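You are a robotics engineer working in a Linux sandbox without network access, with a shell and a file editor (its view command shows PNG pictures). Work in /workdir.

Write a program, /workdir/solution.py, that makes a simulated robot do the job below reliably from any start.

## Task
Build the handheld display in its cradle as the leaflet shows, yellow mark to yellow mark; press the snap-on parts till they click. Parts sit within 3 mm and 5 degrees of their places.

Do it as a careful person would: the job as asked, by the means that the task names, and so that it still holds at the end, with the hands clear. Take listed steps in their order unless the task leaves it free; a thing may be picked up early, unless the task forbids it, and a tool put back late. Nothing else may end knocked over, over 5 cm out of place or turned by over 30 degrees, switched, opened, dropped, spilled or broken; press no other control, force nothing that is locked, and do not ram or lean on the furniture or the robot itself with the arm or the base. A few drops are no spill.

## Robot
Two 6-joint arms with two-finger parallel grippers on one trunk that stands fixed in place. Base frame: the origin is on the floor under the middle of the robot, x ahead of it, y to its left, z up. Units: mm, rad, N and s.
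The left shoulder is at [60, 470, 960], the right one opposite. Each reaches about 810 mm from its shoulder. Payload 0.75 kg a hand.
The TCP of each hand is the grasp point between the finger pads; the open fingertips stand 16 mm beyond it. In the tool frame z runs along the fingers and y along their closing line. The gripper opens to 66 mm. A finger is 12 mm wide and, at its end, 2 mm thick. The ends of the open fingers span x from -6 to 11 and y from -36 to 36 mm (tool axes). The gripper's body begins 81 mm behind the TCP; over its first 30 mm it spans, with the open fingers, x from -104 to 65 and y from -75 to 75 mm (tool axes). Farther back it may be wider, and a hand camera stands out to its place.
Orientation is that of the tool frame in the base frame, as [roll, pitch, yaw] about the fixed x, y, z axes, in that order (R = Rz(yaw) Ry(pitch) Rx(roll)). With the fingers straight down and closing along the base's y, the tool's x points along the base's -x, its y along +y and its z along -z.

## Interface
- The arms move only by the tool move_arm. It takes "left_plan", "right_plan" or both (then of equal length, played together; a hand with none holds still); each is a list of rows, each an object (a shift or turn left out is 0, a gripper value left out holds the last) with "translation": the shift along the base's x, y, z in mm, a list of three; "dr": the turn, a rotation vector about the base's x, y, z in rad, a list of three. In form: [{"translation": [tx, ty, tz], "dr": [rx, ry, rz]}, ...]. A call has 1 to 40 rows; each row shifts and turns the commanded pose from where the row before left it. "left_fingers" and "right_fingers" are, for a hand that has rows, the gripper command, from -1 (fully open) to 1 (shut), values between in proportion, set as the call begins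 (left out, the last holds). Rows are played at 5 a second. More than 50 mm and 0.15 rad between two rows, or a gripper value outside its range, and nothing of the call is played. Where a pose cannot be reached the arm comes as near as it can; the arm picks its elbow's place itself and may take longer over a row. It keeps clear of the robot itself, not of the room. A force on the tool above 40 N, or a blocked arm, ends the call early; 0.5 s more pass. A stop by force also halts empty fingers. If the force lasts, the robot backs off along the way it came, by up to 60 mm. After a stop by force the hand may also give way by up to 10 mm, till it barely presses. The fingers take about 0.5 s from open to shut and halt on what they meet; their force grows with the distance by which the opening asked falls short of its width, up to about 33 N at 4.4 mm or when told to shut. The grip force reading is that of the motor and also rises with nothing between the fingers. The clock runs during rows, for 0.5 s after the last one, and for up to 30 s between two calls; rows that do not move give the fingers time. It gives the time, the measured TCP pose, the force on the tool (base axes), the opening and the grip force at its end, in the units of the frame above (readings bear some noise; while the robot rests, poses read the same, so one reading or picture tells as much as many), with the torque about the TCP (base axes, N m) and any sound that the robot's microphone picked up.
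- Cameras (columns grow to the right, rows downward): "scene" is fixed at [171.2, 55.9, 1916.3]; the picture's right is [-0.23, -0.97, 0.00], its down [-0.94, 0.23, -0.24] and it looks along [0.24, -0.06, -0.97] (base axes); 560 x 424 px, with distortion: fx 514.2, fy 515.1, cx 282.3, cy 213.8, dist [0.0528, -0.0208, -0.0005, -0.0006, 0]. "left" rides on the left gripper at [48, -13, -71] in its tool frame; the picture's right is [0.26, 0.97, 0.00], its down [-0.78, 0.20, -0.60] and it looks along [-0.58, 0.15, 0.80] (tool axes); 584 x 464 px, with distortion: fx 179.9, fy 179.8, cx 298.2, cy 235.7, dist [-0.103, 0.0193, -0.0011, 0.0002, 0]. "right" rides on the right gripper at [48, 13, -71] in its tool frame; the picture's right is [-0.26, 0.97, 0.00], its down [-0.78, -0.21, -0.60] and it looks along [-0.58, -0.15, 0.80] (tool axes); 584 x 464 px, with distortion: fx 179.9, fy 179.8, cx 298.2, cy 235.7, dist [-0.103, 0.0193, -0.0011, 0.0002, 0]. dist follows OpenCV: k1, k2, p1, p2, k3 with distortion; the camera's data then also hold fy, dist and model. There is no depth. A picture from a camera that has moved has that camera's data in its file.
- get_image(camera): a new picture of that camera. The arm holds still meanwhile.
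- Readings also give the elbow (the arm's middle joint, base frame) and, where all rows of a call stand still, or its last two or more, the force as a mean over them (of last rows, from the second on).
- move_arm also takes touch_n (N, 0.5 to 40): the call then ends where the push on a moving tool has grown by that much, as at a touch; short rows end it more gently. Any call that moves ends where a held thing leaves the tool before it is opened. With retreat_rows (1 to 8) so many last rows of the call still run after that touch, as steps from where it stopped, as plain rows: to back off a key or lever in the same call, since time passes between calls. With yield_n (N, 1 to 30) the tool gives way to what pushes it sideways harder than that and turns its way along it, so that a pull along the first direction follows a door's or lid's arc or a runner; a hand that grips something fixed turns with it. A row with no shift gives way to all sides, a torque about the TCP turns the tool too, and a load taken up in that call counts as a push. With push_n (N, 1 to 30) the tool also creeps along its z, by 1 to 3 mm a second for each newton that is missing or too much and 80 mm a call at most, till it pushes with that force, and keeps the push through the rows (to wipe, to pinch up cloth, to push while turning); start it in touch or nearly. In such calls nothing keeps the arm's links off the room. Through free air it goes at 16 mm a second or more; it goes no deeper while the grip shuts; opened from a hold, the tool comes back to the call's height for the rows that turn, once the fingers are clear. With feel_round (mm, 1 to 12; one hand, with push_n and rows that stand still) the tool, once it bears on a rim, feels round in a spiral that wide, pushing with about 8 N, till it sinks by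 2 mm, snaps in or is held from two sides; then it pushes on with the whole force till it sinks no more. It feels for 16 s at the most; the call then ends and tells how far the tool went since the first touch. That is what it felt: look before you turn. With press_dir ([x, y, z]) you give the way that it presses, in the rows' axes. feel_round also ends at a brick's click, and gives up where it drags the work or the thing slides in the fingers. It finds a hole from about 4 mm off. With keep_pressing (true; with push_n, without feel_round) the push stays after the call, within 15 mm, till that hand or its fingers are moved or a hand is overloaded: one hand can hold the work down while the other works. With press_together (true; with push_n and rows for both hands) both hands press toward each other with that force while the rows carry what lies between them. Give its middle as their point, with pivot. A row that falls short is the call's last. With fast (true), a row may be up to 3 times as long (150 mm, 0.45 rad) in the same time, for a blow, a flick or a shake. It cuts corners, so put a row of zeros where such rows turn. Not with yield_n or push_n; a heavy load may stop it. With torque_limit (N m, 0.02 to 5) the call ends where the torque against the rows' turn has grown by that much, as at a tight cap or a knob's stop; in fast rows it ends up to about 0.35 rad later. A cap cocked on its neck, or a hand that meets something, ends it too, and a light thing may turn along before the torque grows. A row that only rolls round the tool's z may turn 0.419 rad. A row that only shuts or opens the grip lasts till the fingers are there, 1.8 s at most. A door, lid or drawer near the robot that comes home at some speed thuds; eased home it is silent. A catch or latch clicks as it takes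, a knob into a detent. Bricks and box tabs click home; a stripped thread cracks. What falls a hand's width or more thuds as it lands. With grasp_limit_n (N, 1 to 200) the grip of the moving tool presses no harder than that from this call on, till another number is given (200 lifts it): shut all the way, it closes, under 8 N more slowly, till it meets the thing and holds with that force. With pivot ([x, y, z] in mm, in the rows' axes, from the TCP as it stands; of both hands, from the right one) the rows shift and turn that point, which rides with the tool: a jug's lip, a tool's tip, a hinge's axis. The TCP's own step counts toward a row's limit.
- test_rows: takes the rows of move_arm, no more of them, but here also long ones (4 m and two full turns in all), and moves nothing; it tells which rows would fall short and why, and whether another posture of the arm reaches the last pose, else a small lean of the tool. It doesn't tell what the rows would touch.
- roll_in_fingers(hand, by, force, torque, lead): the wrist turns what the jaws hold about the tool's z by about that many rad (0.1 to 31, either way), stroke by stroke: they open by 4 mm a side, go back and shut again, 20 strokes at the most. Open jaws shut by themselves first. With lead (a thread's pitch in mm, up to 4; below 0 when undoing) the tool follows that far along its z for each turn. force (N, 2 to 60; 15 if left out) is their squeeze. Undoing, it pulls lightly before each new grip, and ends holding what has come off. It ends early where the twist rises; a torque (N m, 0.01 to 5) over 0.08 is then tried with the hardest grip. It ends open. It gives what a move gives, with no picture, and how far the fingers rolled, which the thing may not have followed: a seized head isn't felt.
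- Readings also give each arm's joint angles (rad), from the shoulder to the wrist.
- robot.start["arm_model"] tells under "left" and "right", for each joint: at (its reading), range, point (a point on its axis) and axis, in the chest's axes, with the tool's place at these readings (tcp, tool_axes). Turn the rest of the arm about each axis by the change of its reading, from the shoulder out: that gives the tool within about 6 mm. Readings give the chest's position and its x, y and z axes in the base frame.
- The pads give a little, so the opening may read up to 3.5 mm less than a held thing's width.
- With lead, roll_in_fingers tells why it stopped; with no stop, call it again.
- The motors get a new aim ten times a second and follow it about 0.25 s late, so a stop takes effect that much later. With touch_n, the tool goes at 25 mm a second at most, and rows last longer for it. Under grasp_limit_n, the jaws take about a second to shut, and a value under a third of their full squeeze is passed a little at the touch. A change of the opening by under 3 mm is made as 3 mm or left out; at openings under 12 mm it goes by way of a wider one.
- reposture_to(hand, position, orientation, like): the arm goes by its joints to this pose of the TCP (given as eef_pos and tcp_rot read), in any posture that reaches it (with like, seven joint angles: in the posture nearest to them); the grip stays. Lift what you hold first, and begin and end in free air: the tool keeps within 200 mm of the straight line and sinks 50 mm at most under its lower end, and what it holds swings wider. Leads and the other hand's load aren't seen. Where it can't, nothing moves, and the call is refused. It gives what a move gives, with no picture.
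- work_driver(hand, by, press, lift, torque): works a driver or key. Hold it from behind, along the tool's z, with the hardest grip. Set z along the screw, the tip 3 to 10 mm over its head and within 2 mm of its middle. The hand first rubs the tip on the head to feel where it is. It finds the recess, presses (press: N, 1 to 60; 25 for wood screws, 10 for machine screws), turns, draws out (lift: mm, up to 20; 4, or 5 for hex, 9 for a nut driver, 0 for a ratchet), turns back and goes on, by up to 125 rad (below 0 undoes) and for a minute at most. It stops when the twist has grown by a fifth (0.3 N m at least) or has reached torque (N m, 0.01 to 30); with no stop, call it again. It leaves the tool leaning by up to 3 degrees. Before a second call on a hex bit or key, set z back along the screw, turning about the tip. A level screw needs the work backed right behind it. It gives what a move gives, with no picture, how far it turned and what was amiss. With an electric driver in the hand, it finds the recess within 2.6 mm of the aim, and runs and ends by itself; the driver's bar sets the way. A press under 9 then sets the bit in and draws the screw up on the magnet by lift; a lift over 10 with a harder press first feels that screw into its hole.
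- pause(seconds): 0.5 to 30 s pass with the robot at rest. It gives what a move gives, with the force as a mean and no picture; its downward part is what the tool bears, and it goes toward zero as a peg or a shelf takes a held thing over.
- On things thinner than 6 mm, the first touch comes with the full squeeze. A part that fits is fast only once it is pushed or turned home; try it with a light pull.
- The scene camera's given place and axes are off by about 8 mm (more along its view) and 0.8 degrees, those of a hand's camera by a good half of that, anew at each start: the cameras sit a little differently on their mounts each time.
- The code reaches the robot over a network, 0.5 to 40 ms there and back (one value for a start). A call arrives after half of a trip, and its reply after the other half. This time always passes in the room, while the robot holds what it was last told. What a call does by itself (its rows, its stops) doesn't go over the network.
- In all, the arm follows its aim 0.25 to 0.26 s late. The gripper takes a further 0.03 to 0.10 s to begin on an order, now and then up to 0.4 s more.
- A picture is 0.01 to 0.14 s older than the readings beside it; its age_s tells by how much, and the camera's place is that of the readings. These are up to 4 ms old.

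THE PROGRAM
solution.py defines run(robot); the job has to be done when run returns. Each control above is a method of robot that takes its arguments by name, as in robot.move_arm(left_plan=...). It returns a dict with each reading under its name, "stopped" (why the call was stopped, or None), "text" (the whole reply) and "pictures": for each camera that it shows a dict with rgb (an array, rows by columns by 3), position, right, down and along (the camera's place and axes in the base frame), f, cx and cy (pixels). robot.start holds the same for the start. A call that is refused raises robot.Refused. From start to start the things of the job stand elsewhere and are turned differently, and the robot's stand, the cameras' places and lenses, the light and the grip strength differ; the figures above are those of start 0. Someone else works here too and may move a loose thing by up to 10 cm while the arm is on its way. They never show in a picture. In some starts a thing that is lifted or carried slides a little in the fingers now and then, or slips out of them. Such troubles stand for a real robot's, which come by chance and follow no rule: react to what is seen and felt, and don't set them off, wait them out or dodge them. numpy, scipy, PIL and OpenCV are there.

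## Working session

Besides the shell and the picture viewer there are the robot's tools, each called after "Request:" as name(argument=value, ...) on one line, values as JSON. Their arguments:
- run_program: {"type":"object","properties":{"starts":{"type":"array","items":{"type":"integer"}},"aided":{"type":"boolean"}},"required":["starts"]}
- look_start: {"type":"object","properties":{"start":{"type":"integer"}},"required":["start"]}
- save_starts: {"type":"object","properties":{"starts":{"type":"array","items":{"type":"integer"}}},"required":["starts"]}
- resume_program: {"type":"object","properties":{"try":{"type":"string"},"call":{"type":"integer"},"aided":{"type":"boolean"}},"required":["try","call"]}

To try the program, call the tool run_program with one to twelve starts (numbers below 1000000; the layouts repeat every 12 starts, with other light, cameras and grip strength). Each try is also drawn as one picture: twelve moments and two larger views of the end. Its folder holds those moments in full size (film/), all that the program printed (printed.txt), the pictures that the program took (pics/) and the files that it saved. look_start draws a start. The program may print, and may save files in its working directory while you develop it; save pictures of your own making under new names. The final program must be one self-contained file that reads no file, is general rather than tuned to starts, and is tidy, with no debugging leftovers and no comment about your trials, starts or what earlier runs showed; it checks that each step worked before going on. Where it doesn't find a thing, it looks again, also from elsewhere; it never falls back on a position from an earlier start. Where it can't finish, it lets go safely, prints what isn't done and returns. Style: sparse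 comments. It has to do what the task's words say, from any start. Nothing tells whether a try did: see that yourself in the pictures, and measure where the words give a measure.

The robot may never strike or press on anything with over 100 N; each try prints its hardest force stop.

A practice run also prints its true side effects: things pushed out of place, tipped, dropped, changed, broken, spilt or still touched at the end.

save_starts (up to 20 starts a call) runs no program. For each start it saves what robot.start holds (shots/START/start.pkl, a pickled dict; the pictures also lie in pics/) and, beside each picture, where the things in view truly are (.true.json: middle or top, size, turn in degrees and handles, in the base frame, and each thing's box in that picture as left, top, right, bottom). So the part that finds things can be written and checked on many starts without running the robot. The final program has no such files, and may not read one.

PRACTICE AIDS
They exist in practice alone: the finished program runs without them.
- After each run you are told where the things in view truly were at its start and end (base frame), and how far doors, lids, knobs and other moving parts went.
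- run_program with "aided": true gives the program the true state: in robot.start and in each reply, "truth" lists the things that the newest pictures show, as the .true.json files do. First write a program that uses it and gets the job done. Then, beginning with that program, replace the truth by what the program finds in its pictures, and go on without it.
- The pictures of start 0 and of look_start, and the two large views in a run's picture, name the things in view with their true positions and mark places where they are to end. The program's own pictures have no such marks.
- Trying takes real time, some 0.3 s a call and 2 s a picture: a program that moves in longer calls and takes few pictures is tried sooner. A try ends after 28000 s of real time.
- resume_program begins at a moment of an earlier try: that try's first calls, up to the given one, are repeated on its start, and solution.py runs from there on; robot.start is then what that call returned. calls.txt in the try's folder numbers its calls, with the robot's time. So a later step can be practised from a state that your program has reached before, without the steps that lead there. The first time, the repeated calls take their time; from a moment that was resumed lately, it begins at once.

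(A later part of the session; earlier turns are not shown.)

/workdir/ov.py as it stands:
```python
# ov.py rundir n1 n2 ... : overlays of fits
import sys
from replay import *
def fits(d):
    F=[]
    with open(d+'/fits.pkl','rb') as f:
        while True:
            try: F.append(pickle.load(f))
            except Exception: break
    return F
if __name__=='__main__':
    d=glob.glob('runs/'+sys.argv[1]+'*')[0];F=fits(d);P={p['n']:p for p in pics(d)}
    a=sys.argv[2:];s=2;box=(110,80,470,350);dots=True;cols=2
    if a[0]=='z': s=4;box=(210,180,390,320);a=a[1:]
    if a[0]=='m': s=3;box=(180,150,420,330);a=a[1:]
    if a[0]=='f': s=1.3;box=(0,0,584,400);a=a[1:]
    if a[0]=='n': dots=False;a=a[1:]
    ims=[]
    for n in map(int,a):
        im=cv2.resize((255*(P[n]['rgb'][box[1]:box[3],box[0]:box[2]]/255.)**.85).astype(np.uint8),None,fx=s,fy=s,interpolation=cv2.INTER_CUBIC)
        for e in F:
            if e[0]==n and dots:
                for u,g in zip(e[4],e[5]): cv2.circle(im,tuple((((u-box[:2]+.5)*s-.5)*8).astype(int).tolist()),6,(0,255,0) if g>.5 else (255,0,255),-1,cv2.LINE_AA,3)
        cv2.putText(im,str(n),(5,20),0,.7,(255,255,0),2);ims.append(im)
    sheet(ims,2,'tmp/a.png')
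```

```bash
cd /workdir && sed -n 431,850p src/h_job.py
```

```text
            if kind in self.built:
                self.loosen(self.built[kind], play * np.array([1, 0.8, 0, 0, 0, 0.5 / self.built[kind].shape.high[0]]))

    @staticmethod
    def lower(arm, point, target, mouth=0, leeway=1.0):
        """Comes down in short steps till `point` of the hand is at `target`; lines up before it passes `mouth`.

        Returns the height that is left if something is in the way, and infinity if it could not line up.
        """
        free, waits, owed, wanted = [arm.force[2]], 0, 0, np.inf
        for _ in range(40):
            miss = apply(arm.hand(), point) - target
            height, pressing = miss[2], arm.force[2] - np.clip(np.median(free), 2, 5)
            owed = 0.8 * owed + max(height - wanted, -owed)
            say("   nudge", miss, "F", arm.force)
            if height < 0.4 or pressing > 3.5 or owed > 6.5 and pressing > 1:
                break
            drop, over = min(height, 2.8), height - mouth
            if over > 0.3:
                free.append(arm.force[2])
                drop = min(drop, max(0.45 * over, 1.3))
            if 0.3 < over < 2.5 and norm(miss[:2]) > leeway:
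                waits += 1
                if waits <= 3:
                    drop = max(0.3, over / 3)
                elif norm(miss[:2]) > 2 * leeway and mouth:
                    return np.inf
            wanted = height - drop
            arm.nudge(point, target + (0, 0, wanted))
        return height

    # ---- handling

    @staticmethod
    def holds(arm, step):
        return -4 < arm.opening - step.width < 2.5

    def check_hold(self, arm, step):
        if not self.holds(arm, step):
            raise Lost("the %s is not in the fingers" % step.kind)

    def take(self, arm, step, thing, heading, lean, skew=0):
        grip = grip_pose(step, heading, lean, skew)
        clear = max(thing.shape.face - step.grip[1], 0) + abs(skew) * step.width
        self.make_way(arm)
        above = raised(thing.T @ grip, clear + 35)
        behind = shifted(above, -40 * np.r_[above[:2, 0] / norm(above[:2, 0]), 0])
        self.travel(arm, behind if not thing.parent and arm.solve(behind) is not None else above)
        arm.set_opening(wide(step))
        if not (self.inspect(arm, thing) or thing.parent):
            raise Lost("the %s is not where it was" % step.kind)
        if not thing.parent:
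            arm.move(raised(thing.T @ grip, clear + 25), pace=12)
        arm.move(raised(thing.T @ grip, clear + 10), pace=8)
        # From straight above, the knob is hardly darker than its holder.
        if not (self.inspect(arm, thing) or thing.parent or step.kind == "knob"):
            raise Lost("the %s is not where it was" % step.kind)
        for _ in range(3):
            left = self.lower(arm, TIP, apply(thing.T @ grip, TIP))
            if left > (-1.2 if step.tilt else -2.5):
                break
            arm.move(raised(thing.T @ grip, clear + 20), pace=8)
            arm.move(raised(thing.T @ grip, clear + 8), pace=8)
        if left > max(clear - 1.2, 4, min(2.5 - self.headroom(thing.T @ grip, arm.opening, thing), clear + 1)):
            raise Lost("the fingers do not get down beside the %s" % step.kind)
        arm.set_opening(0, rows=10, grasp_limit_n=step.squeeze)
        say("  gripped", arm.opening, arm.reply[arm.side + "_grip_force"], arm.force)
        self.check_hold(arm, step)
        squared = wrap(heading, np.pi / 2) * bool(thing.period) + gap(thing.T @ grip, arm.hand())[5]
        T = inv(arm.hand()) @ thing.T @ flat(0, 0, 0, squared)
        T[1, 3] = 0
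        doubt = spread(thing, 0.7, 0.5, 0.015, 0.015) * [1, 0.2, 1, 1, 1, 1] * (3 if thing.parent else 1)
        doubt[3] += abs(skew) / 2
        thing.ground, thing.doubted, thing.held_as = [], [], step
        self.reset(thing, T, doubt, holder=arm)
        self.rise(arm)
        self.check_hold(arm, step)

    def home(self, thing):
        """Where the thing can wait with its edges free, if it has such a place."""
        for holder in self.things:
            if holder.kind == "panel holder" and thing.kind in PEDESTALS:
                return holder.T @ flat(*HOLDERS[holder.kind][thing.kind], WAITING[thing.kind][0] - BENCH_Z)
        return self.spare_place if thing.kind == "cover" and "shell" in self.built else None

    def resting_places(self, arm, step, thing, rolls):
        """Batches of ways to lay the held thing down, each a cost and the hand's pose: its home, then the bare bench."""
        level, home = thing.T[:3, :3].T, self.home(thing)
        if home is not None:
            yield [(3 * turn * (thing.period > np.pi), home @ flat(0, 0, 0, turn) @ inv(thing.T)) for turn in (0, np.pi)]
        for roll in rolls:
            ways = []
            for turn in np.arange(24) * 15 * DEG:
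                T = pose((0, 0, 0), rotation((0, 0, yaw_of(self.seat(step)) + turn)) @ rotation(-roll * level[:, 1]) @ level)
                lowest = np.vstack([apply(T @ thing.T, thing.shape.corners), apply(T, FINGERS[0].pts)])[:, 2].min()
                askew = abs(wrap(turn, thing.period if thing.kind == step.kind else np.pi)) if thing.period or roll else 0
                ways.append((3 * askew, shifted(T, self.free_spot(thing) - (*(T @ thing.T)[:2, 3], lowest))))
            yield ways

    def put_down(self, arm, step, thing, rolls=(0,)):
        """Lays the held thing down where it is easy to take again, rolled by the first of `rolls` that can be done."""
        for ways in self.resting_places(arm, step, thing, rolls):
            ways = [(cost + norm(gap(hand, arm.hand())[3:]), hand) for cost, hand in ways
                    if arm.at_ease(hand, 90) and self.headroom(raised(hand, 2), wide(step), thing) > 0]
            if ways:
                break
        else:
            raise Trouble("there is no place to put the %s" % step.kind)
        hand = min(ways, key=lambda way: way[0])[1]
        say("  put down", hand[:3, 3], hand[:3, 2])
        if len(rolls) > 1:
            self.rise(arm, CARRY + 40)
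            arm.move(raised(hand, 90))
        self.travel(arm, raised(hand, 16))
        if self.lower(arm, TIP, apply(hand, TIP) + (0, 0, 0.7)) > 0.4:
            arm.shift((0, 0, 3))
        arm.set_opening(wide(step), rows=5)
        self.reset(thing, thing.pose(), spread(thing, 2, 1, 0.02, 0.03))
        self.rise(arm)

    def slide(self, arm, step, held):
        """Pushes the low corner of a part, `held` in the hand, into the pocket's. Returns its height if it got there."""
        seat, (_, corner, way) = self.seat(step), self.entry(arm, step)
        for _ in range(6):
            T = inv(seat) @ arm.hand() @ held
            lack = ((corner - apply(T, corner)) * np.sign(corner))[:2].max() + 0.5
            say("   slide", apply(T, corner) - corner, "F", arm.force)
            if lack < 0.3 or arm.force[2] > 9:
                break
            arm.shift(way * min(lack + 0.5, 2))
        T = inv(seat) @ arm.hand() @ held
        return apply(T, corner)[2] if norm(T[:2, 3]) < 3.5 else np.inf

    def put(self, arm, step, thing, turn):
        """Brings the held part down on to its seat and lets go; where it meets an edge, it goes up and tries again."""
        def goal(height):
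            return raised(self.entry(arm, step)[0] @ flat(0, 0, 0, turn) @ inv(thing.T), height)

        def report(word):
            say("  " + word, untwist(inv(self.seat(step) @ flat(0, 0, 0, turn)) @ thing.pose()) * [1, 1, 1, 1e3, 1e3, 1e3])

        for attempt in range(7):
            self.belief.loosen(thing.slot, 0.3 * self.slack(thing) * (attempt > 0))
            self.travel(arm, pose((*self.backdrop(thing)[:2], max(CARRY, goal(25)[2, 3])), goal(0)[:3, :3]))
            self.check_hold(arm, step)
            self.inspect(arm, thing)
            for height in (30, 11):
                self.travel(arm, goal(step.mouth + height))
                self.check_hold(arm, step)
                self.inspect(arm, thing, 0.6, loose=False)
            report("hover")
            T, corner, _ = self.entry(arm, step)
            beyond = 1.5 if step.tilt else 0
            aside = 0.7 * np.array([np.cos(2.4 * attempt), np.sin(2.4 * attempt), 0]) * (attempt > 1)
            point = apply(thing.T @ flat(0, 0, 0, -turn), corner)
            left = self.lower(arm, point, apply(T, corner) + aside - (0, 0, beyond), step.mouth - step.leave + beyond,
                              0.9 if step.tilt else 0.6)
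            if step.tilt and left - beyond < step.short + 1:
                left = self.slide(arm, step, thing.T @ flat(0, 0, 0, -turn))
            self.jostle()
            report("down")
            if left < step.short or arm.clicked:
                break
            self.rise(arm, arm.hand()[2, 3] + 30)
        else:
            raise Trouble("the %s does not go in" % step.kind)
        self.check_hold(arm, step)
        arm.set_opening(step.spread, rows=5)

    def settle(self, step, thing, loose):
        """From now on the thing is taken to lie in its seat."""
        self.jostle()
        self.reset(thing, self.seat(step), spread(thing, 0.8, 1.2, 0.004, 0.02) * (1 if loose else 0.4), self.built[step.base])

    def overlook(self, arm, step, thing):
        """Looks straight down on a part in its seat, with the fingers out of the way. Returns how far off it lies."""
        self.rise(arm)
        arm.set_opening(66)
        over = shifted(arm.hand(), (thing.T[:3, 3] - arm.camera()[:3, 3]) * [1, 1, 0])
        if arm.solve(over) is not None:
            arm.move(over)
        seen = self.inspect(arm, thing, 0.33)
        off = untwist(inv(self.seat(step)) @ thing.T)
        say("  left", seen, off * [1, 1, 1, 1e3, 1e3, 1e3])
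        return np.abs(off[:2]).max() + abs(off[5]) * thing.shape.high[0] * bool(thing.period) if seen else np.inf

    def touch(self, arm, spot, opening, heading, lean):
        """Rests the fingertips on the origin of the frame `spot`."""
        hand = spot @ flat(0, 0, 0, heading) @ pose((0, 0, 0), leaning(0, lean)) @ pose(-TIP)
        for _ in range(3):
            self.rise(arm, hand[2, 3] + 28)
            if abs(arm.opening - opening) > 3:
                arm.set_opening(opening, rows=6, grasp_limit_n=20)
            self.travel(arm, raised(hand, 16))
            if self.lower(arm, TIP, apply(hand, TIP) - (0, 0, 6), 7, 0.9) < np.inf:
                say("  touch", apply(inv(spot) @ arm.hand(), TIP))
                return
        raise Trouble("the fingers cannot be lined up")

    def lies_flat(self, arm, step, thing, heading, lean):
        """Feels the part's height at two opposite corners, and wipes one that is left on the rim into the pocket."""
        _, corner, way = self.entry(arm, step)
        for side in SIDES:
            spot = self.seat(step) @ pose(0.55 * side * corner + (0, 0, thing.shape.face))
            for _ in range(3):
                self.touch(arm, spot, 0, heading, lean)
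                arm.bear(3)
                height = apply(inv(spot) @ arm.hand(), TIP)[2]
                say("  height", side, height, arm.force)
                if height < 1.1:
                    break
                arm.bear(3, np.tile(-side * 1.5 * way, (8, 1)))
                say("  rubbed", apply(inv(spot) @ arm.hand(), TIP), arm.force)
            else:
                return False
        return True

    def bring(self, step, thing, plan):
        arm, lean, skew, taking, putting = plan
        say(step.kind, arm.side, np.array([lean, skew, taking, putting]) / DEG)
        if thing.period <= np.pi:
            turn = taking - putting * bool(thing.period)
            thing.T, taking = thing.T @ flat(0, 0, 0, turn), taking - turn
        self.take(arm, step, thing, taking, lean, skew)
        arm.clicked = False
        self.put(arm, step, thing, putting - taking)

    def finish(self, step, thing, plan):
        """Sees to it that a part which lies in its seat is home, and checks that."""
        arm, lean, _, _, heading = plan
        self.settle(step, thing, not arm.clicked)
        if step.tilt:
            sits = self.lies_flat(arm, step, thing, heading, lean)
            self.settle(step, thing, not sits)
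            self.overlook(arm, step, thing)
        elif step.press:
            for _ in range(2):
                if not arm.clicked:
                    self.overlook(arm, step, thing)
                    self.touch(arm, thing.T @ pose((0, 0, step.press[1])), step.press[0], heading, lean)
                    arm.press(TIP)
                    self.settle(step, thing, not arm.clicked)
            sits = arm.clicked
            if self.overlook(arm, step, thing) == np.inf and not sits:
                raise Lost("the %s is not in its place" % step.kind)
        else:
            off = self.overlook(arm, step, thing)
            if off == np.inf:
                raise Lost("the %s is not in its place" % step.kind)
            sits = off < 2.2
        if not sits:
            raise Trouble("the %s does not sit right" % step.kind)
        self.built[step.kind] = thing

    # ---- parts that have strayed

    def vantage(self, thing, side):
        """An arm and a pose from which its camera has a clear view of one end of a tipped part."""
        middle, ways = apply(thing.T, (0, 0, thing.shape.face / 2)), []
        for far, arm, turn, lean in product((1, 1.3), self.arms, (-20, 25, 70), (10, 25, 38)):
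            eye = apply(thing.T, far * np.array([side * 120, 0, 130]))
            goal = pose(eye, leaning(bearing(arm, eye) - arm.sign * turn * DEG, lean * DEG)) @ pose(-arm.mount[:3, 3])
            x, y, z = apply(inv(goal @ arm.mount), middle) / norm(middle - eye)
            fingers = [(shape, goal @ pose((0, 33 * way, 0))) for way, shape in zip(SIDES, FINGERS)]
            rays = apply(thing.T, 2 * thing.shape.corners) - eye
            if (z > 0.6 and y < 0.45 and (cast(fingers, eye, rays / norm(rays)[:, None])[2] < 0).all()
                    and arm.sign * eye[1] > -150 and arm.at_ease(goal, 20) and self.headroom(goal, 66, thing) > 12):
                ways.append((far - z + (arm.sign * eye[1] < -60), arm, goal))
        return min(ways, key=lambda way: way[0])[1:] if ways else None

    def look_at_ends(self, thing):
        """Tells the foot of a tipped part from its top. Returns whether both could be looked at."""
        views, odds = [self.vantage(thing, side) for side in SIDES], 1
        for arm, goal in views if all(views) else ():
            self.approach(arm, goal)
            odds *= self.compare(arm, thing, thing.kind)
        if odds < 1:
            self.turn_round(thing, thing.kind)
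        return all(views)

    @staticmethod
    def grips(step, thing):
        """Ways to grip a stray: the heading in degrees, the step that holds it so, and how high the gripped sides are."""
        size, top = thing.shape.high, thing.shape.face
        height = step.grip[1] if thing.kind == step.kind else top - 4 if top > 20 and thing.kind in FLIPPED else top / 2 - 3.5
        for heading, room in product(range(0, 360, 90 if thing.period else 15), (14, 6)):
            length, width = size[:2] if heading % 180 == 0 or not thing.period else size[1::-1]
            for back in (3, 0.45 * length, -0.45 * length)[:3 if length > 20 else 1] if width < 30 else ():
                held = step._replace(width=2 * width, grip=(back, height), room=room)
                yield from ((heading + off, held, top) for off in (0, -20, 20)[:3 if thing.kind in TIPPED and room > 6 else 1])
            if thing.kind == "board" and heading % 180 == 0:
                yield heading, step._replace(width=40, grip=(-27 * np.cos(heading * DEG), 3.5), room=room), 12

    def retrieve(self, step, thing):
        """Takes a part by any grip and lays it down in the open, rolled towards upright if the grip allows."""
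        if thing.kind in FLIPPED or thing.kind == "tipped spacer":
            rolling = (0, 180) if thing.period else range(0, 360, 15)
        else:
            rolling = (180,) if thing.kind in TIPPED and self.look_at_ends(thing) else ()
        ways = []
        for (heading, held, top), lean in product(self.grips(step, thing), (12, 24, 32, 38)):
            hand = thing.T @ grip_pose(held, heading * DEG, lean * DEG)
            for arm in self.arms:
                if way := self.ease(arm, hand, wide(held), thing):
                    purchase = top - held.grip[1] + min(self.headroom(hand, wide(held), thing), 0)
                    useful = heading in rolling and lean > 20
                    cost = (way[0] + abs(lean - (38 if useful else 31)) / 6 + abs(held.grip[0]) / 20 + 4 * (not useful)
                            + 4 * np.clip(3.5 - purchase, 0, 8) + 1.5 * (held.room < 14) + 2 * bool(thing.period and heading % 90))
                    ways.append((cost + self.chance.uniform(0, thing.tries), arm, held, heading * DEG, lean * DEG, useful, purchase))
        if not ways:
            raise Trouble("no grip on the %s is within reach" % thing.kind)
        cost, arm, held, heading, lean, useful, purchase = min(ways, key=lambda way: way[0])
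        say("retrieve", thing.kind, arm.side, round(cost, 1), held.width, held.grip, held.room, heading / DEG, lean / DEG, useful, round(purchase, 1))
        if not thing.period:
            thing.T, heading = thing.T @ flat(0, 0, 0, heading), 0
        self.take(arm, held, thing, heading, lean)
        most = 124 if thing.kind in FLIPPED else 88
        self.put_down(arm, held._replace(room=14), thing, np.r_[most:55:-4, 0] * DEG if useful else (0,))

    def shift_cover(self):
        """A spacer can fall in through the waiting cover's window."""
        for cover in self.things:
            if cover.kind == "cover" and not cover.strayed:
                cover.strayed = True
                try:
                    self.retrieve(next(step for step in STEPS if step.kind == "cover"), cover)
                except Trouble:
                    self.recover(cover)
                    self.reset(cover, flat(*cover.pose()[:2, 3], BENCH_Z, yaw_of(cover.pose())), spread(cover, 3, 0, 0, 0.03))

    def recover(self, thing):
        """Lays down what is still held and draws the hands back."""
        arm = thing.holder
        if arm and self.holds(arm, thing.held_as):
            self.put_down(arm, thing.held_as, thing)
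        for arm in self.arms:
            if arm.opening > 2 and arm.reply[arm.side + "_grip_force"] > 2:
                arm.set_opening(arm.opening + 10, rows=5)
            self.rise(arm)

    def attempt(self, step, thing, lost):
        """One go at fitting a part. Returns False if the part could only be laid ready."""
        if lost:
            self.find(step, thing)
        plan = self.plan(step, thing) if thing.kind == step.kind else None
        if plan:
            arm, lean, skew, heading, _ = plan
            off = untwist(inv(self.seat(step)) @ thing.T)
            askew = abs(wrap(off[5], thing.period)) * thing.shape.high[0] if thing.period else 0
            sunk = min(step.grip[1], 0) - 1 if self.home(thing) is None else -1
            if lost and norm(off[:2]) + askew < 2 and abs(off[2]) < 4:
                self.make_way(arm)
                self.travel(arm, raised(self.seat(step) @ grip_pose(step, plan[4], lean), 60))
                arm.clicked = False
            elif not lost or self.headroom(thing.T @ grip_pose(step, heading, lean, skew), wide(step), thing) > sunk:
                self.bring(step, thing, plan)
            else:
                plan = None
        self.finish(step, thing, plan) if plan else self.retrieve(step, thing)
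        return bool(plan)

    def install(self, step):
        thing = next((t for t in self.things if t.kind == step.kind and not t.parent), None)
        lost = thing is None
        thing = thing or self.add(step.kind, flat(*self.seat(step)[:2, 3], 0))
        for _ in range(12):
            try:
                if self.attempt(step, thing, lost):
                    return
                lost = True
            except Trouble as trouble:
                print(trouble)
                say("TROUBLE", trouble)
                lost, thing.tries = isinstance(trouble, Lost) or lost and not thing.parent, thing.tries + 1
                if thing.tries > 7:
                    break
                try:
                    self.recover(thing)
                    if lost and thing.tries > 2 and step.kind == "spacer":
                        self.shift_cover()
                except Trouble:
                    lost = True
        raise Trouble("the %s could not be fitted" % step.kind)

    def prepare(self):
        found = []
        for arm in self.arms:
            arm.take_control(arm.solve(station(arm, PARK)))
        for arm in self.arms:
            self.fit_fingers(arm, arm.look())
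            self.calibrate(arm)
            found += self.survey(arm)
            arm.move(station(arm, PARK))
        self.assign(found)
        self.place_holders()

    def withdraw(self):
        """Lays down what is still held and takes both hands clear of the work."""
        for arm in self.arms:
            if arm.command is not None:
                with suppress(Trouble, arm.robot.Refused):
                    for thing in self.things:
                        if thing.holder is arm:
                            self.recover(thing)
                with suppress(Trouble, arm.robot.Refused):
                    self.park(arm)


def run(robot):
    job, remaining = Job(robot), list(STEPS)
    try:
        job.prepare()
        while remaining:
            job.install(remaining[0])
            remaining.pop(0)
    except (Trouble, robot.Refused) as trouble:
        print("Stopped: %s. Not fitted: %s." % (trouble, ", ".join(step.kind for step in remaining)))
    job.withdraw()
```

```bash
cd /workdir && cat devjob.py exp20.py edit.py show.py rs.py ad.py
```

```text
import pickle as _pk, os as _os, time as _tm
np.set_printoptions(precision=1,suppress=True,linewidth=200)
class Log:
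    def __init__(s,robot,n=0):
        s.r=robot; s.start=robot.start; s.Refused=robot.Refused; s.f=open('log.pkl','wb'); s.n=n; s.tag=''
        s.put('start',{},robot.start)
    def put(s,name,k,r):
        s.last=r
        _pk.dump((s.n,name,s.tag,k,r),s.f); s.f.flush(); s.n+=1
    def __getattr__(s,name):
        def call(**k):
            r=getattr(s.r,name)(**k); s.put(name,k,r)
            t=r.get('text','')
            for key in ('sound','Sound','hear','click'):
                if key in t: say('   TEXT',[l for l in t.split('\n') if key in l][:2]);break
            return r
        return call
ALLENDS=False;LOG=None;_F=None;_V=None
def say(*a):
    global _F
    if _F is None: _F=open('say.txt','w')
    print(LOG.n-1 if LOG else '',*a,file=_F,flush=True)
def _ids():
    d={id(v):('g',k) for k,v in globals().items() if isinstance(v,type) and v.__module__==Job.__module__}
    d.update({id(v):('s',k) for k,v in SHAPES.items()});d[id(LOG)]=('r',0)
    d.update({id(v[1]):('w',k) for k,v in WAITING.items() if v[1]})
    return d
def save(job,name):
    ids=_ids()
    class P(_pk.Pickler):
        def persistent_id(s,o): return ('t',STEPS.index(o)) if isinstance(o,Step) and o in STEPS else ('u',tuple(o)) if isinstance(o,Step) else ('n',0) if isinstance(o,(Fit,View)) else ids.get(id(o))
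    with open('cp_%s.pkl'%name,'wb') as f:
        _pk.dump(LOG.n-1,f);P(f).dump(job)
    say('CHECKPOINT',name)
def restore(path):
    class U(_pk.Unpickler):
        def persistent_load(s,p): return {'t':STEPS.__getitem__,'u':lambda k:Step(*k),'g':lambda k:globals()[k],'s':SHAPES.get,'r':lambda k:LOG,'w':lambda k:WAITING[k][1],'n':lambda k:None}[p[0]](p[1])
    with open(path,'rb') as f:
        n=_pk.load(f);job=U(f).load()
    if LOG: LOG.n=n+1
    return job
_measure=Scene.measure
def _m(self,arm,view,thing,*a,**k):
    global _V
    thing.surprise=0;T0=thing.pose();t=_tm.time()
    ok=_measure(self,arm,view,thing,*a,**k);f=thing.fit
    say('     see',thing.kind,'OK' if ok else 'NO','%.2f n%d s%.0f'%(f.score,f.count,thing.surprise),untwist(inv(T0)@f.frame)*[1,1,1,1e3,1e3,1e3])
    if _V is None: _V=open('fits.pkl','wb')
    if f.count>=5: _pk.dump((LOG.n-1,arm.side,thing.kind,ok,f.edges.uv+f.edges.normal*0,f.agree,view.T,f.frame,arm.hand(),arm.opening,[(t.kind,t.pose()) for t in self.things]),_V);_V.flush()
    return ok
Scene.measure=_m
def run(robot):
    global LOG
    LOG=robot=Log(robot)
    if 'arm_model' in robot.start and not RESUME:
        job=Job(robot);job.prepare();first=0
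    else:
        job=restore(RESUME);first=int(RESUME.split('_')[-1][:-4].strip('p'))
    main(job,first)
def truth(*word):
    return [(t['name'][-9:],t['centre'],t.get('yaw'),t.get('tilt')) for t in LOG.last.get('truth',[]) if any(w in t['name'] for w in word)]
def main(job,first):
    try:
        for k in range(first,LAST):
            save(job,k);job.install(STEPS[k])
        save(job,LAST);say('ALL DONE')
    except Trouble as e: print('GAVE UP',e);say('GAVE UP',e)
    job.withdraw()
SWEEP=12
KEY={'knob':'wheel','red cap':'red key','yellow cap':'yellow key','green cap':'green key','cover':'front cover'}
def tr(kind): return truth(KEY.get(kind,kind))
DROP={'rows':None}
_play=Arm.play
def _p(self,rows,**o):
    th=DROP.get('thing')
    if DROP['rows'] is not None and th.holder is self and not o:
        k=DROP['rows']
        if len(rows)==1: DROP['rows']=0
        if k<len(rows) or len(rows)==1:
            DROP['rows']=None;origin=self.hand()[:3,3]
            if k>0 and len(rows)>1: _play(self,rows[:k])
            at=self.hand()[:3,3];f=self.side+'_fingers'
            try:
                _play(self,(rows[k:k+7] if len(rows)>1 else [])+[{}]*2,**{f:float(np.clip(1-(self.opening+7)/33,-1,1))})
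                _play(self,[{}]*3,**{f:1.0})
            except Lost: pass
            say('DROPPED',th.kind,at,self.hand()[:3,3]);self.lose_control();self.origin=origin
            raise Lost('harness drop')
        DROP['rows']-=len(rows)
    return _play(self,rows,**o)
Arm.play=_p
def main(job,first):
    rng=np.random.default_rng(int(abs(job.things[1].T[0,3])*1e4))
    chosen=set(rng.choice([k for k in range(18) if k!=10],NDROP,replace=False).tolist()) if not FIXED else FIXED
    say('chosen',sorted(chosen))
    for k in range(first,LAST):
        save(job,k);step=STEPS[k]
        if k in chosen:
            DROP['thing']=next((t for t in job.things if t.kind==step.kind and not t.parent),None)
            DROP['rows']=int(rng.integers(6,58)) if DROP['thing'] else None
        try:
            job.install(step)
            if k in chosen: say('RESULT ok',k,step.kind,tr(step.kind))
        except Trouble as e:
            say('RESULT FAIL',k,step.kind,tr(step.kind))
            if step.kind in('shell','board','frame'): break
            for t in job.things:
                if t.kind.endswith(step.kind) and t.tries:
                    try: job.recover(t)
                    except Trouble: pass
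                    t.holder=None;t.parent=job.built['cradle']
        DROP['rows']=None
    say('ALL DONE');job.withdraw()
NDROP=6;FIXED=None
def sub(f,*pairs):
    import glob
    f=glob.glob('/workdir/src/%s_*.py'%f)[0] if len(f)==1 else f
    s=open(f).read()
    for a,b in pairs:
        assert s.count(a)>=1,(f,a)
        s=s.replace(a,b)
    open(f,'w').write(s)
def cut(f,a,b,new):
    import glob
    f=glob.glob('/workdir/src/%s_*.py'%f)[0] if len(f)==1 else f
    s=open(f).read();i=s.index(a);j=s.index(b,i) if b else len(s)
    open(f,'w').write(s[:i]+new+s[j:])
# show.py run [from to] [filter-out regex]: say.txt merged with truth of selected things
import sys,re
from lib import *
d=glob.glob('/workdir/runs/'+sys.argv[1]+'*')[0]
lo,hi=(int(sys.argv[2]),int(sys.argv[3])) if len(sys.argv)>3 else (0,99999)
skip=sys.argv[4] if len(sys.argv)>4 else 'see (cradle|shell)'
names=sys.argv[5].split(',') if len(sys.argv)>5 else []
T={e[0]:e[4].get('truth',[]) for e in loadlog(d)} if names else {}
last=None
for l in open(d+'/say.txt'):
    m=re.match(r'\d+',l)
    if not m: print(l.rstrip());continue
    n=int(m.group())
    if lo<=n<=hi and not re.search(skip,l):
        t=' | '.join('%s %s y%d t%d'%(t['name'].split()[-1][:5],' '.join('%d'%c for c in t['centre']),t.get('yaw',0),t.get('tilt',0)) for t in T.get(n,[]) if any(k in t['name'] for k in names))
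        print(re.sub(r'\[ ','[',re.sub(' +',' ',l.rstrip())),('  >> '+t) if t!=last and t else '');last=t
# rs.py RUN : per drop summary
import sys,re
from lib import *
KEY={'knob':'wheel','red cap':'red key','yellow cap':'yellow key','green cap':'green key','cover':'front cover'}
for d in sorted(glob.glob('/workdir/runs/'+sys.argv[1]+'*')):
    T={e[0]:e[4].get('truth',[]) for e in loadlog(d) if e[1]=='get_image'}
    S=open(d+'/say.txt').read().split('\n');print('==',d[-12:]);cur=None
    for l in S:
        m=re.match(r'(\d+) (DROPPED (.*?) \[|TROUBLE the part slipped|RESULT|  adopt|retrieve|CHECKPOINT)',l)
        k=re.match(r'\d+ ([a-z][a-z ]+) (left|right) \[',l)
        if k and not k.group(1).startswith('retr'): kind=k.group(1)
        if not m: continue
        n=int(m.group(1))
        if 'DROPPED' in l or 'slipped' in l and not cur:
            cur=n;k=min(x for x in T if x>n)
            print(' ',n,kind,'hand',re.findall(r'\[[^\]]*\]',l)[:1],'->',[(t['centre'],t.get('yaw'),t.get('tilt')) for t in T[k] if KEY.get(kind,kind) in t['name']][-4:])
        elif 'RESULT' in l: print('    ',' '.join(l.split()[:4]),'calls',n-(cur or n))
        elif 'CHECKPOINT' in l: cur=None
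# ad.py RUN : adoptions against truth
import sys,re
from lib import *
KEY={'knob':'wheel','red cap':'red key','yellow cap':'yellow key','green cap':'green key','cover':'front cover'}
for d in sorted(glob.glob('/workdir/runs/'+sys.argv[1]+'*')):
    T={e[0]:e[4].get('truth',[]) for e in loadlog(d) if e[1]=='get_image'}
    print('==',d[-12:]);looks=0
    for l in open(d+'/say.txt'):
        if ' sight ' in l: looks+=1
        if m:=re.match(r'(\d+) +adopt ([a-z ]+) ([\d.]+) \[(.*?)\] (\S+) (\S+)',l):
            n=int(m.group(1));kind=m.group(2);base=kind.replace('tipped ','').replace('flipped ','');p=np.array(m.group(4).split(),float)
            t=[t for k in sorted(T) if n-12<=k<=n+6 for t in T[k] if KEY.get(base,base) in t['name']]
            t=min(t,key=lambda t:np.hypot(*(p[:2]-t['centre'][:2]))) if t else None
            e=np.hypot(*(p[:2]-t['centre'][:2])) if t else -1
            print(' ',n,'%2d looks'%looks,kind,m.group(3),p.round(),m.group(5),m.group(6),'| PHANTOM' if e>16 else '|',(t['centre'],t.get('yaw'),t.get('tilt')) if t else '?');looks=0
```

```bash
cd /workdir && cp -r src tmp/src_v8 && for f in t62.py t66.py t67.py t68.py ev.py ds.py; do echo "## $f"; cat $f; done; ls runs | tail -30; df -h /workdir | tail -1
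```

```text
## t62.py
from lib import *
import re
for d in sorted(glob.glob('runs/03[4-9]*')+glob.glob('runs/040*')):
    try: L=loadlog(d)
    except Exception as e: continue
    S=open(d+'/say.txt').read().split('\n')
    kinds=[(int(m.group(1)),m.group(2)) for l in S if (m:=re.match(r'(\d+) ([a-z][a-z ]+) (left|right) \[',l))]
    out=[]
    for e in L:
        for s in('left','right'):
            if s+'_fingers' in e[3]:
                want=33*(1-e[3][s+'_fingers']);got=e[4][s+'_gripper_width']
                if want-got>1.0 and len(e[3][s+'_plan'])>=5:
                    k=[k for n,k in kinds if n<=e[0]]
                    out.append('%d %s %.0f/%.1f'%(e[0],k[-1] if k else '',want,got))
    print(d[-12:],out)
    del L
## t66.py
import pickle,sys,collections
from solution import *
from multiprocessing import Pool
D=pickle.load(open('tmp/waiting.pkl','rb'))
def one(a):
    tag,n,kind,p,cam,frame,hand,op,things=a
    v=View(p);v.T=cam;fing=[(s,hand@pose((0,side*op/2,0))) for side,s in zip(SIDES,FINGERS)]
    shape=SHAPES[kind];period=WAITING[kind][2];rng=np.random.default_rng(n)
    rest_=[(SHAPES[k],T) for k,T in things if norm(T[:2,3]-frame[:2,3])>10 and k not in HOLDERS]
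    sig=np.array([4.6,4.6,1,0.007,0.007,0.085 if period else 1e-3])
    def fit(T,sig): return Fit(v,[(shape,T)],T,np.diag(sig**2),[*rest_,*fing,*((s,T@U) for s,U in WAITING[kind][1])])
    def multi(T):
        f=fit(T,sig)
        if f.score<0.8:
            f=max([f]+[fit(T@flat(*d,0),sig*[.45,.45,1,1,1,.5]) for d in 5.5*np.r_[np.eye(2),-np.eye(2)]],key=lambda f:f.score)
        return f
    def after(T):
        f=fit(T,sig)
        if f.score<0.8:
            f=max([f]+[fit(f.frame@flat(*d,0),sig*[.45,.45,1,1,1,.3]) for d in 6*np.r_[np.eye(2),-np.eye(2)]],key=lambda f:f.score)
        return f
    ref=after(frame);res=[]
    for _ in range(3):
        T=ref.frame@flat(*rng.normal(0,3.5,2),0,rng.normal(0,.015)*bool(period))
        res.append([norm((g(T).frame-ref.frame)[:2,3])>2 for g in(lambda T:fit(T,sig),multi,after)])
    return tag,n,kind,norm((ref.frame-frame)[:2,3]),ref.score,np.sum(res,0)
if __name__=='__main__':
    C=collections.defaultdict(lambda:np.zeros(4,int))
    with Pool(2) as P:
        for tag,n,kind,off,sc,r in P.imap(one,[a for a in D if not sys.argv[1:] or a[2] in sys.argv[1:]]):
            C[kind]+=np.r_[3,r]
            if off>2 or r.any(): print(tag,n,kind,'off %.1f score %.2f'%(off,sc),r,flush=True)
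    print(dict(C))
## t67.py
from ev import *
from ov import fits
import re
r,kind=sys.argv[1],sys.argv[2]
d=glob.glob('runs/*'+r)[-1];S.LOG=None;J=S.restore(d+'/cp_0.pkl')
P=[p for p in pics(d) if p['n']<47 and p['hand']=='right'][-4:]
ims=[]
for p in P:
    arm,v=look(J,p)
    foot,ground,period=S.WAITING[kind]
    print(p['n'],[T[:2,3].round().tolist() for T in S.sightings(v,S.SHAPES[kind],foot,ground,period,9)])
    print('   ',[(round(float(m),2),T[:2,3].round().tolist()) for m,T,_ in J.candidates(arm,v,kind)])
    ims.append(p['rgb'][:400])
sheet(ims,2,'tmp/a.png')
## t68.py
from ov import *
import re
from solution import *
def dimple(view, T, x):
    """How much darker than a ring round it the middle of an end face is."""
    spots = np.array([(x, y, z) for y, z in product(np.arange(-1.5, 1.6, 0.5), repeat=2)])
    pts = spots[:, None] + np.array([(0, 0, 0), *((0, *p) for p in disc(8))])
    grey = lookup(view.rgb, view.project(apply(T, pts))).sum(2) + 15
    return (grey[:, 0] / np.percentile(grey[:, 1:], 20, axis=1)).min()
for r in ('157','159','160','162'):
    d='runs/040_start'+r;F=fits(d);P={p['n']:p for p in pics(d)}
    for l in open(d+'/say.txt'):
        if 'compare tipped' in l:
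            n=int(l.split()[0]);e=[e for e in F if e[0]==n and 'tipped' in e[2]][-1];v=View(P[n]);v.T=e[6];sh=SHAPES[e[2]]
            side=np.sign(apply(inv(e[7]),v.T[:3,3])[0])
            print(r,l.strip(),e[3],side,'%.2f'%dimple(v,e[7]@pose((0,0,sh.face/2)),side*sh.high[0]))
## ev.py
# ev.py [filter...] : offline recognise on the search pictures
import sys,time,os,importlib
from lib import *
import solution as S
from multiprocessing import Pool
S.say=lambda *a:None;S.Scene.measure=S._measure
class Fk:
    def get_image(s,camera): return {'pictures':{camera:s.cur},'text':''}
def state(d,k):
    S.LOG=None;J=S.restore(d+'/cp_%d.pkl'%k)
    for t in J.things: t.__dict__.setdefault('strayed',False);t.__dict__.setdefault('doubted',[])
    J.__dict__.setdefault('spare_place',None)
    if not any(t.kind in S.HOLDERS for t in J.things):
        J0=S.restore(d+'/cp_0.pkl');n=len(J0.things);J0.place_holders()
        for t in J0.things[n:]: J.add(t.kind,t.T)
    step=S.STEPS[k];thing=next((t for t in J.things if t.kind==step.kind and not t.parent),None) or J.add(step.kind,S.flat(0,0,0))
    J.reset(thing,S.flat(0,0,0),np.zeros(6));return J,step,thing
def look(J,p):
    arm=J.arms[p['hand']=='right'];arm.robot=Fk();arm.robot.cur=p;arm.read(p['read']);return arm,arm.look()
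def cls(t,kind):
    a=t.get('tilt',0);return kind if a<50 or kind=='spacer' and a>130 or kind in('light guide','diffuser') else ('tipped ' if a<130 else 'flipped ')+kind
def label(J,thing,kind,T,truth,base):
    c=S.apply(T,(0,0,S.SHAPES[kind].face/2))
    for t in truth:
        if np.hypot(*(c[:2]-t['centre'][:2]))<12 and not any(np.hypot(*(o.T[:2,3]-t['centre'][:2]))<7 for o in J.things if o is not thing and o.kind==base):
            return ('T' if cls(t,base)==kind else 'c')+('%+d'%round(S.apply(T,(S.SHAPES[kind].low+S.SHAPES[kind].high)/2)[2]-t['centre'][2]))
    return 'x'
def items(filters):
    for f in sorted(glob.glob('tmp/ds/*.pkl')):
        d,out=pickle.load(open(f,'rb'))
        for k,p,truth in out:
            tag='%s:%d:%s'%(d[-3:],p['n'],S.STEPS[k].kind.replace(' ','_'))
            if not filters or any(x in tag for x in filters): yield tag,d,k,p,truth
def one(a):
    tag,d,k,p,truth=a;J,step,thing=state(d,k);arm,v=look(J,p);t=time.time()
    found=J.recognise(arm,v,step,thing);seen=[];txt=[]
    for s in found:
        l=label(J,thing,s.kind,s.T,truth,step.kind);key=l[0] if l!='x' else None
        if key in seen and key or len(txt)>3: continue
        seen.append(key);txt.append('%s %.2f%s'%(l,s.mark,'' if l[0]=='T' else ' %s%s'%(s.kind[:3],'' if l!='x' else s.T[:3,3].round().astype(int).tolist())))
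    tt=[t for t in truth if not any(np.hypot(*(o.T[:2,3]-t['centre'][:2]))<7 for o in J.things if o is not thing and o.kind==step.kind)]
    return '%s %.0fs %s | %s'%(tag,time.time()-t,'t%d'%tt[0].get('tilt',0) if tt else 'unseen',' '.join(txt))
if __name__=='__main__':
    with Pool(2) as P:
        for r in P.imap(one,items(sys.argv[1:])): print(r,flush=True)
## ds.py
# builds tmp/ds/*.pkl : pictures taken while searching, with readings and truth
from lib import *
import re,os,sys
KEY={'knob':'wheel','red cap':'red key','yellow cap':'yellow key','green cap':'green key','cover':'front cover','shell':'back shell','screen':'black screen'}
KINDS=['shell','speaker','battery']+['spacer']*4+['board','frame','light guide','diffuser','screen','bezel','cover','red cap','yellow cap','green cap','knob']
os.makedirs('tmp/ds',exist_ok=True)
for d in sorted(sum([glob.glob('runs/'+a+'*') for a in sys.argv[1:]],[])):
    L=loadlog(d);P={p['n']:p for p in pics(d)};E={e[0]:e for e in L};k=0;out=[];count={}
    for l in open(d+'/say.txt'):
        m=re.match(r'(\d+) CHECKPOINT (\d+)',l)
        if m: k=int(m.group(2))
        m=re.match(r'(\d+)   sight',l)
        if m:
            n=int(m.group(1));count[k]=count.get(k,0)+1
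            if count[k]<=7 and n in P:
                out.append((k,P[n],[t for t in E[n][4].get('truth',[]) if KEY.get(KINDS[k],KINDS[k]) in t['name'] and 'yaw' in t]))
    st=dict(L[0][4])
    if out: pickle.dump((d,out),open('tmp/ds/%s.pkl'%d[5:],'wb'))
    print(d,count)
033_start128
033_start129
034_start136
034_start140
034_start142
034_start143
034_start144
034_start145
034_start146
034_start147
035_start144
036_start144
037_start144
038_start144
039_start148
039_start149
039_start150
039_start151
039_start152
039_start153
039_start154
039_start155
040_start156
040_start157
040_start158
040_start159
040_start160
040_start161
040_start162
040_start163
/dev/vda        252G   15G   67G  18% /
```

```bash
cd /workdir && python3 -B t62.py; python3 -B ds.py 040; du -sh tmp/ds; cat lib.py; sed -n 1,40p ov2.py
```

```text
034_start136 []
034_start140 []
034_start142 []
034_start143 []
034_start144 []
034_start145 []
034_start146 ['292 spacer 20/18.9']
034_start147 ['327 spacer 20/18.9']
035_start144 []
036_start144 []
037_start144 ['429 board 56/48.2']
038_start144 []
039_start148 []
039_start149 []
039_start150 []
039_start151 ['205 battery 39/37.6']
039_start152 []
039_start153 []
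039_start154 []
039_start155 []
040_start156 []
040_start157 []
040_start158 ['670 board 56/48.2']
040_start159 []
040_start160 []
040_start161 []
040_start162 ['1043 red cap 27/25.9']
040_start163 []
runs/040_start156 {1: 2, 3: 2, 8: 2, 9: 2, 11: 2, 13: 14}
runs/040_start157 {0: 2, 1: 9, 2: 2, 4: 2, 9: 3, 11: 57, 12: 10, 15: 6}
runs/040_start158 {1: 2, 2: 2, 3: 4, 5: 4, 7: 60}
runs/040_start159 {0: 4, 2: 2, 7: 2, 9: 30, 10: 7, 11: 4, 12: 10, 17: 52}
runs/040_start160 {0: 4, 6: 2, 7: 2, 9: 50, 10: 6, 11: 2, 14: 6, 17: 10}
runs/040_start161 {1: 2, 3: 4, 4: 4, 6: 70, 8: 2, 12: 8, 14: 4}
runs/040_start162 {1: 2, 5: 2, 8: 2, 14: 16, 16: 2, 17: 10}
runs/040_start163 {2: 2, 7: 2, 11: 2, 12: 8, 13: 2, 14: 6}
314M	tmp/ds
import numpy as np, cv2, json, pickle
from scipy.spatial.transform import Rotation as Rot
def loadcam(p):
    d=json.load(open(p.replace('.png','.json')))
    d['rgb']=cv2.imread(p)[:,:,::-1].copy()
    return d
def KD(c):
    return np.array([[c['f'],0,c['cx']],[0,c['fy'],c['cy']],[0,0,1.]]),np.array(c['dist'],float)
def camR(c):
    return np.array([c['right'],c['down'],c['along']],float).T
def ray(c,uv):
    K,D=KD(c)
    p=cv2.undistortPointsIter(np.array(uv,float).reshape(-1,1,2),K,D,None,None,(cv2.TERM_CRITERIA_COUNT,50,0)).reshape(-1,2)
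    return np.c_[p,np.ones(len(p))]@camR(c).T
def onz(c,uv,z):
    r=ray(c,uv);o=np.array(c['position'])
    return o+r*((z-o[2])/r[:,2])[:,None]
def proj(c,P):
    K,D=KD(c)
    q=(np.array(P,float).reshape(-1,3)-np.array(c['position']))@camR(c)
    return cv2.projectPoints(q,np.zeros(3),np.zeros(3),K,D)[0].reshape(-1,2)
import glob
def rundir(n):
    return sorted(glob.glob('/workdir/runs/%03d_*'%n))[0] if isinstance(n,int) else n
def loadlog(n):
    out=[]
    with open(rundir(n)+'/log.pkl','rb') as f:
        while True:
            try: out.append(pickle.load(f))
            except Exception: break
    return out
def Rm(rpy): return Rot.from_euler('xyz',rpy).as_matrix()
def sheet(ims,cols,path,scale=1):
    ims=[cv2.resize(i,None,fx=scale,fy=scale,interpolation=cv2.INTER_CUBIC) if scale!=1 else i for i in ims]
    h=max(i.shape[0] for i in ims);w=max(i.shape[1] for i in ims)
    rows=(len(ims)+cols-1)//cols
    o=np.zeros((rows*h,cols*w,3),np.uint8)
    for k,i in enumerate(ims): o[k//cols*h:k//cols*h+i.shape[0],k%cols*w:k%cols*w+i.shape[1]]=i
    cv2.imwrite(path,o[:,:,::-1])
def plot(panels,path,W=1500,H=170):
    cols=[(0,0,200),(200,0,0),(0,140,0),(0,140,200),(160,0,160),(90,90,90)]
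    out=[]
    for P in panels:
        im=np.full((H,W,3),255,np.uint8)
        P=[np.array(s,float) for s in P]; P=[np.c_[np.arange(len(s)),s] if s.ndim==1 else s for s in P]
        A=np.vstack(P);lo=np.nanmin(A,0);hi=np.nanmax(A,0)+1e-9
        f=lambda s:np.c_[50+(s[:,0]-lo[0])/(hi[0]-lo[0])*(W-60),H-8-(s[:,1]-lo[1])/(hi[1]-lo[1])*(H-16)]
        st=10**np.floor(np.log10((hi[1]-lo[1])/2.0));st*= 1 if (hi[1]-lo[1])/st<8 else 2 if (hi[1]-lo[1])/st<14 else 5
        for v in np.arange(np.ceil(lo[1]/st)*st,hi[1],st):
            y=int(f(np.array([[0,v]]))[0,1]);cv2.line(im,(50,y),(W,y),(220,220,220));cv2.putText(im,'%g'%round(v,4),(2,y+4),0,0.4,(0,0,0))
        for s,c in zip(P,cols):
            q=f(s).astype(np.int32);cv2.polylines(im,[q],False,c,1,cv2.LINE_AA)
            for x in q: cv2.circle(im,tuple(map(int,x)),1,c,-1)
        im[-1]=0;out.append(im)
    cv2.imwrite(path,np.vstack(out))
def pics(n):
    out=[];last=None
    for i,name,tag,a,r in loadlog(n):
        if 'left_eef_pos' in r: last=r
        if name=='get_image':
            h=a['camera'];p=dict(r['pictures'][h]);p.update(n=i,tag=tag,hand=h,read=last);out.append(p)
    return out
def crop(im,x0,y0,x1,y1,s=3,gamma=1.0,grid=20):
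    c=im[y0:y1,x0:x1]
    c=(255*(c/255.)**gamma).astype(np.uint8)
    c=cv2.resize(c,None,fx=s,fy=s,interpolation=cv2.INTER_CUBIC)
    if grid:
        for x in range(-(-x0//grid)*grid,x1,grid):
            X=int((x-x0+.5)*s);cv2.line(c,(X,0),(X,6),(255,255,0));cv2.putText(c,str(x),(X-10,17),0,.35,(255,255,0))
        for y in range(-(-y0//grid)*grid,y1,grid):
            Y=int((y-y0+.5)*s);cv2.line(c,(0,Y),(6,Y),(255,255,0));cv2.putText(c,str(y),(8,Y+4),0,.35,(255,255,0))
    return c
# ov2.py [z|m|f] [n] RUN:call[:kind] ...
import sys
from ov import *
a=sys.argv[1:];s=2;box=(110,60,470,330);dots=True;C={}
if a[0]=='z': s=4;box=(210,180,390,320);a=a[1:]
if a[0]=='m': s=2;box=(170,110,430,330);a=a[1:]
if a[0]=='f': s=1.2;box=(0,0,584,400);a=a[1:]
if a[0]=='n': dots=False;a=a[1:]
ims=[]
for x in a:
    r,n,*k=x.split(':');n=int(n);d=sorted(glob.glob('runs/*'+r))[-1] if len(r)==3 else glob.glob('runs/'+r+'*')[0]
    if d not in C: C={d:(fits(d),{p['n']:p for p in pics(d)})}
    F,P=C[d];n=min(m for m in P if m>=n)
    im=cv2.resize((255*(P[n]['rgb'][box[1]:box[3],box[0]:box[2]]/255.)**.85).astype(np.uint8),None,fx=s,fy=s,interpolation=cv2.INTER_CUBIC)
    for e in F:
        if e[0]==n and dots and (not k or k[0] in e[2]):
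            for u,g in zip(e[4],e[5]): cv2.circle(im,tuple((((u-box[:2]+.5)*s-.5)*8).astype(int).tolist()),6,(0,255,0) if g>.5 else (255,0,255),-1,cv2.LINE_AA,3)
    cv2.putText(im,r[-3:]+':'+str(n),(5,20),0,.7,(255,255,0),2);ims.append(im)
sheet(ims,3 if s*(box[2]-box[0])<600 else 2,'tmp/a.png')
```

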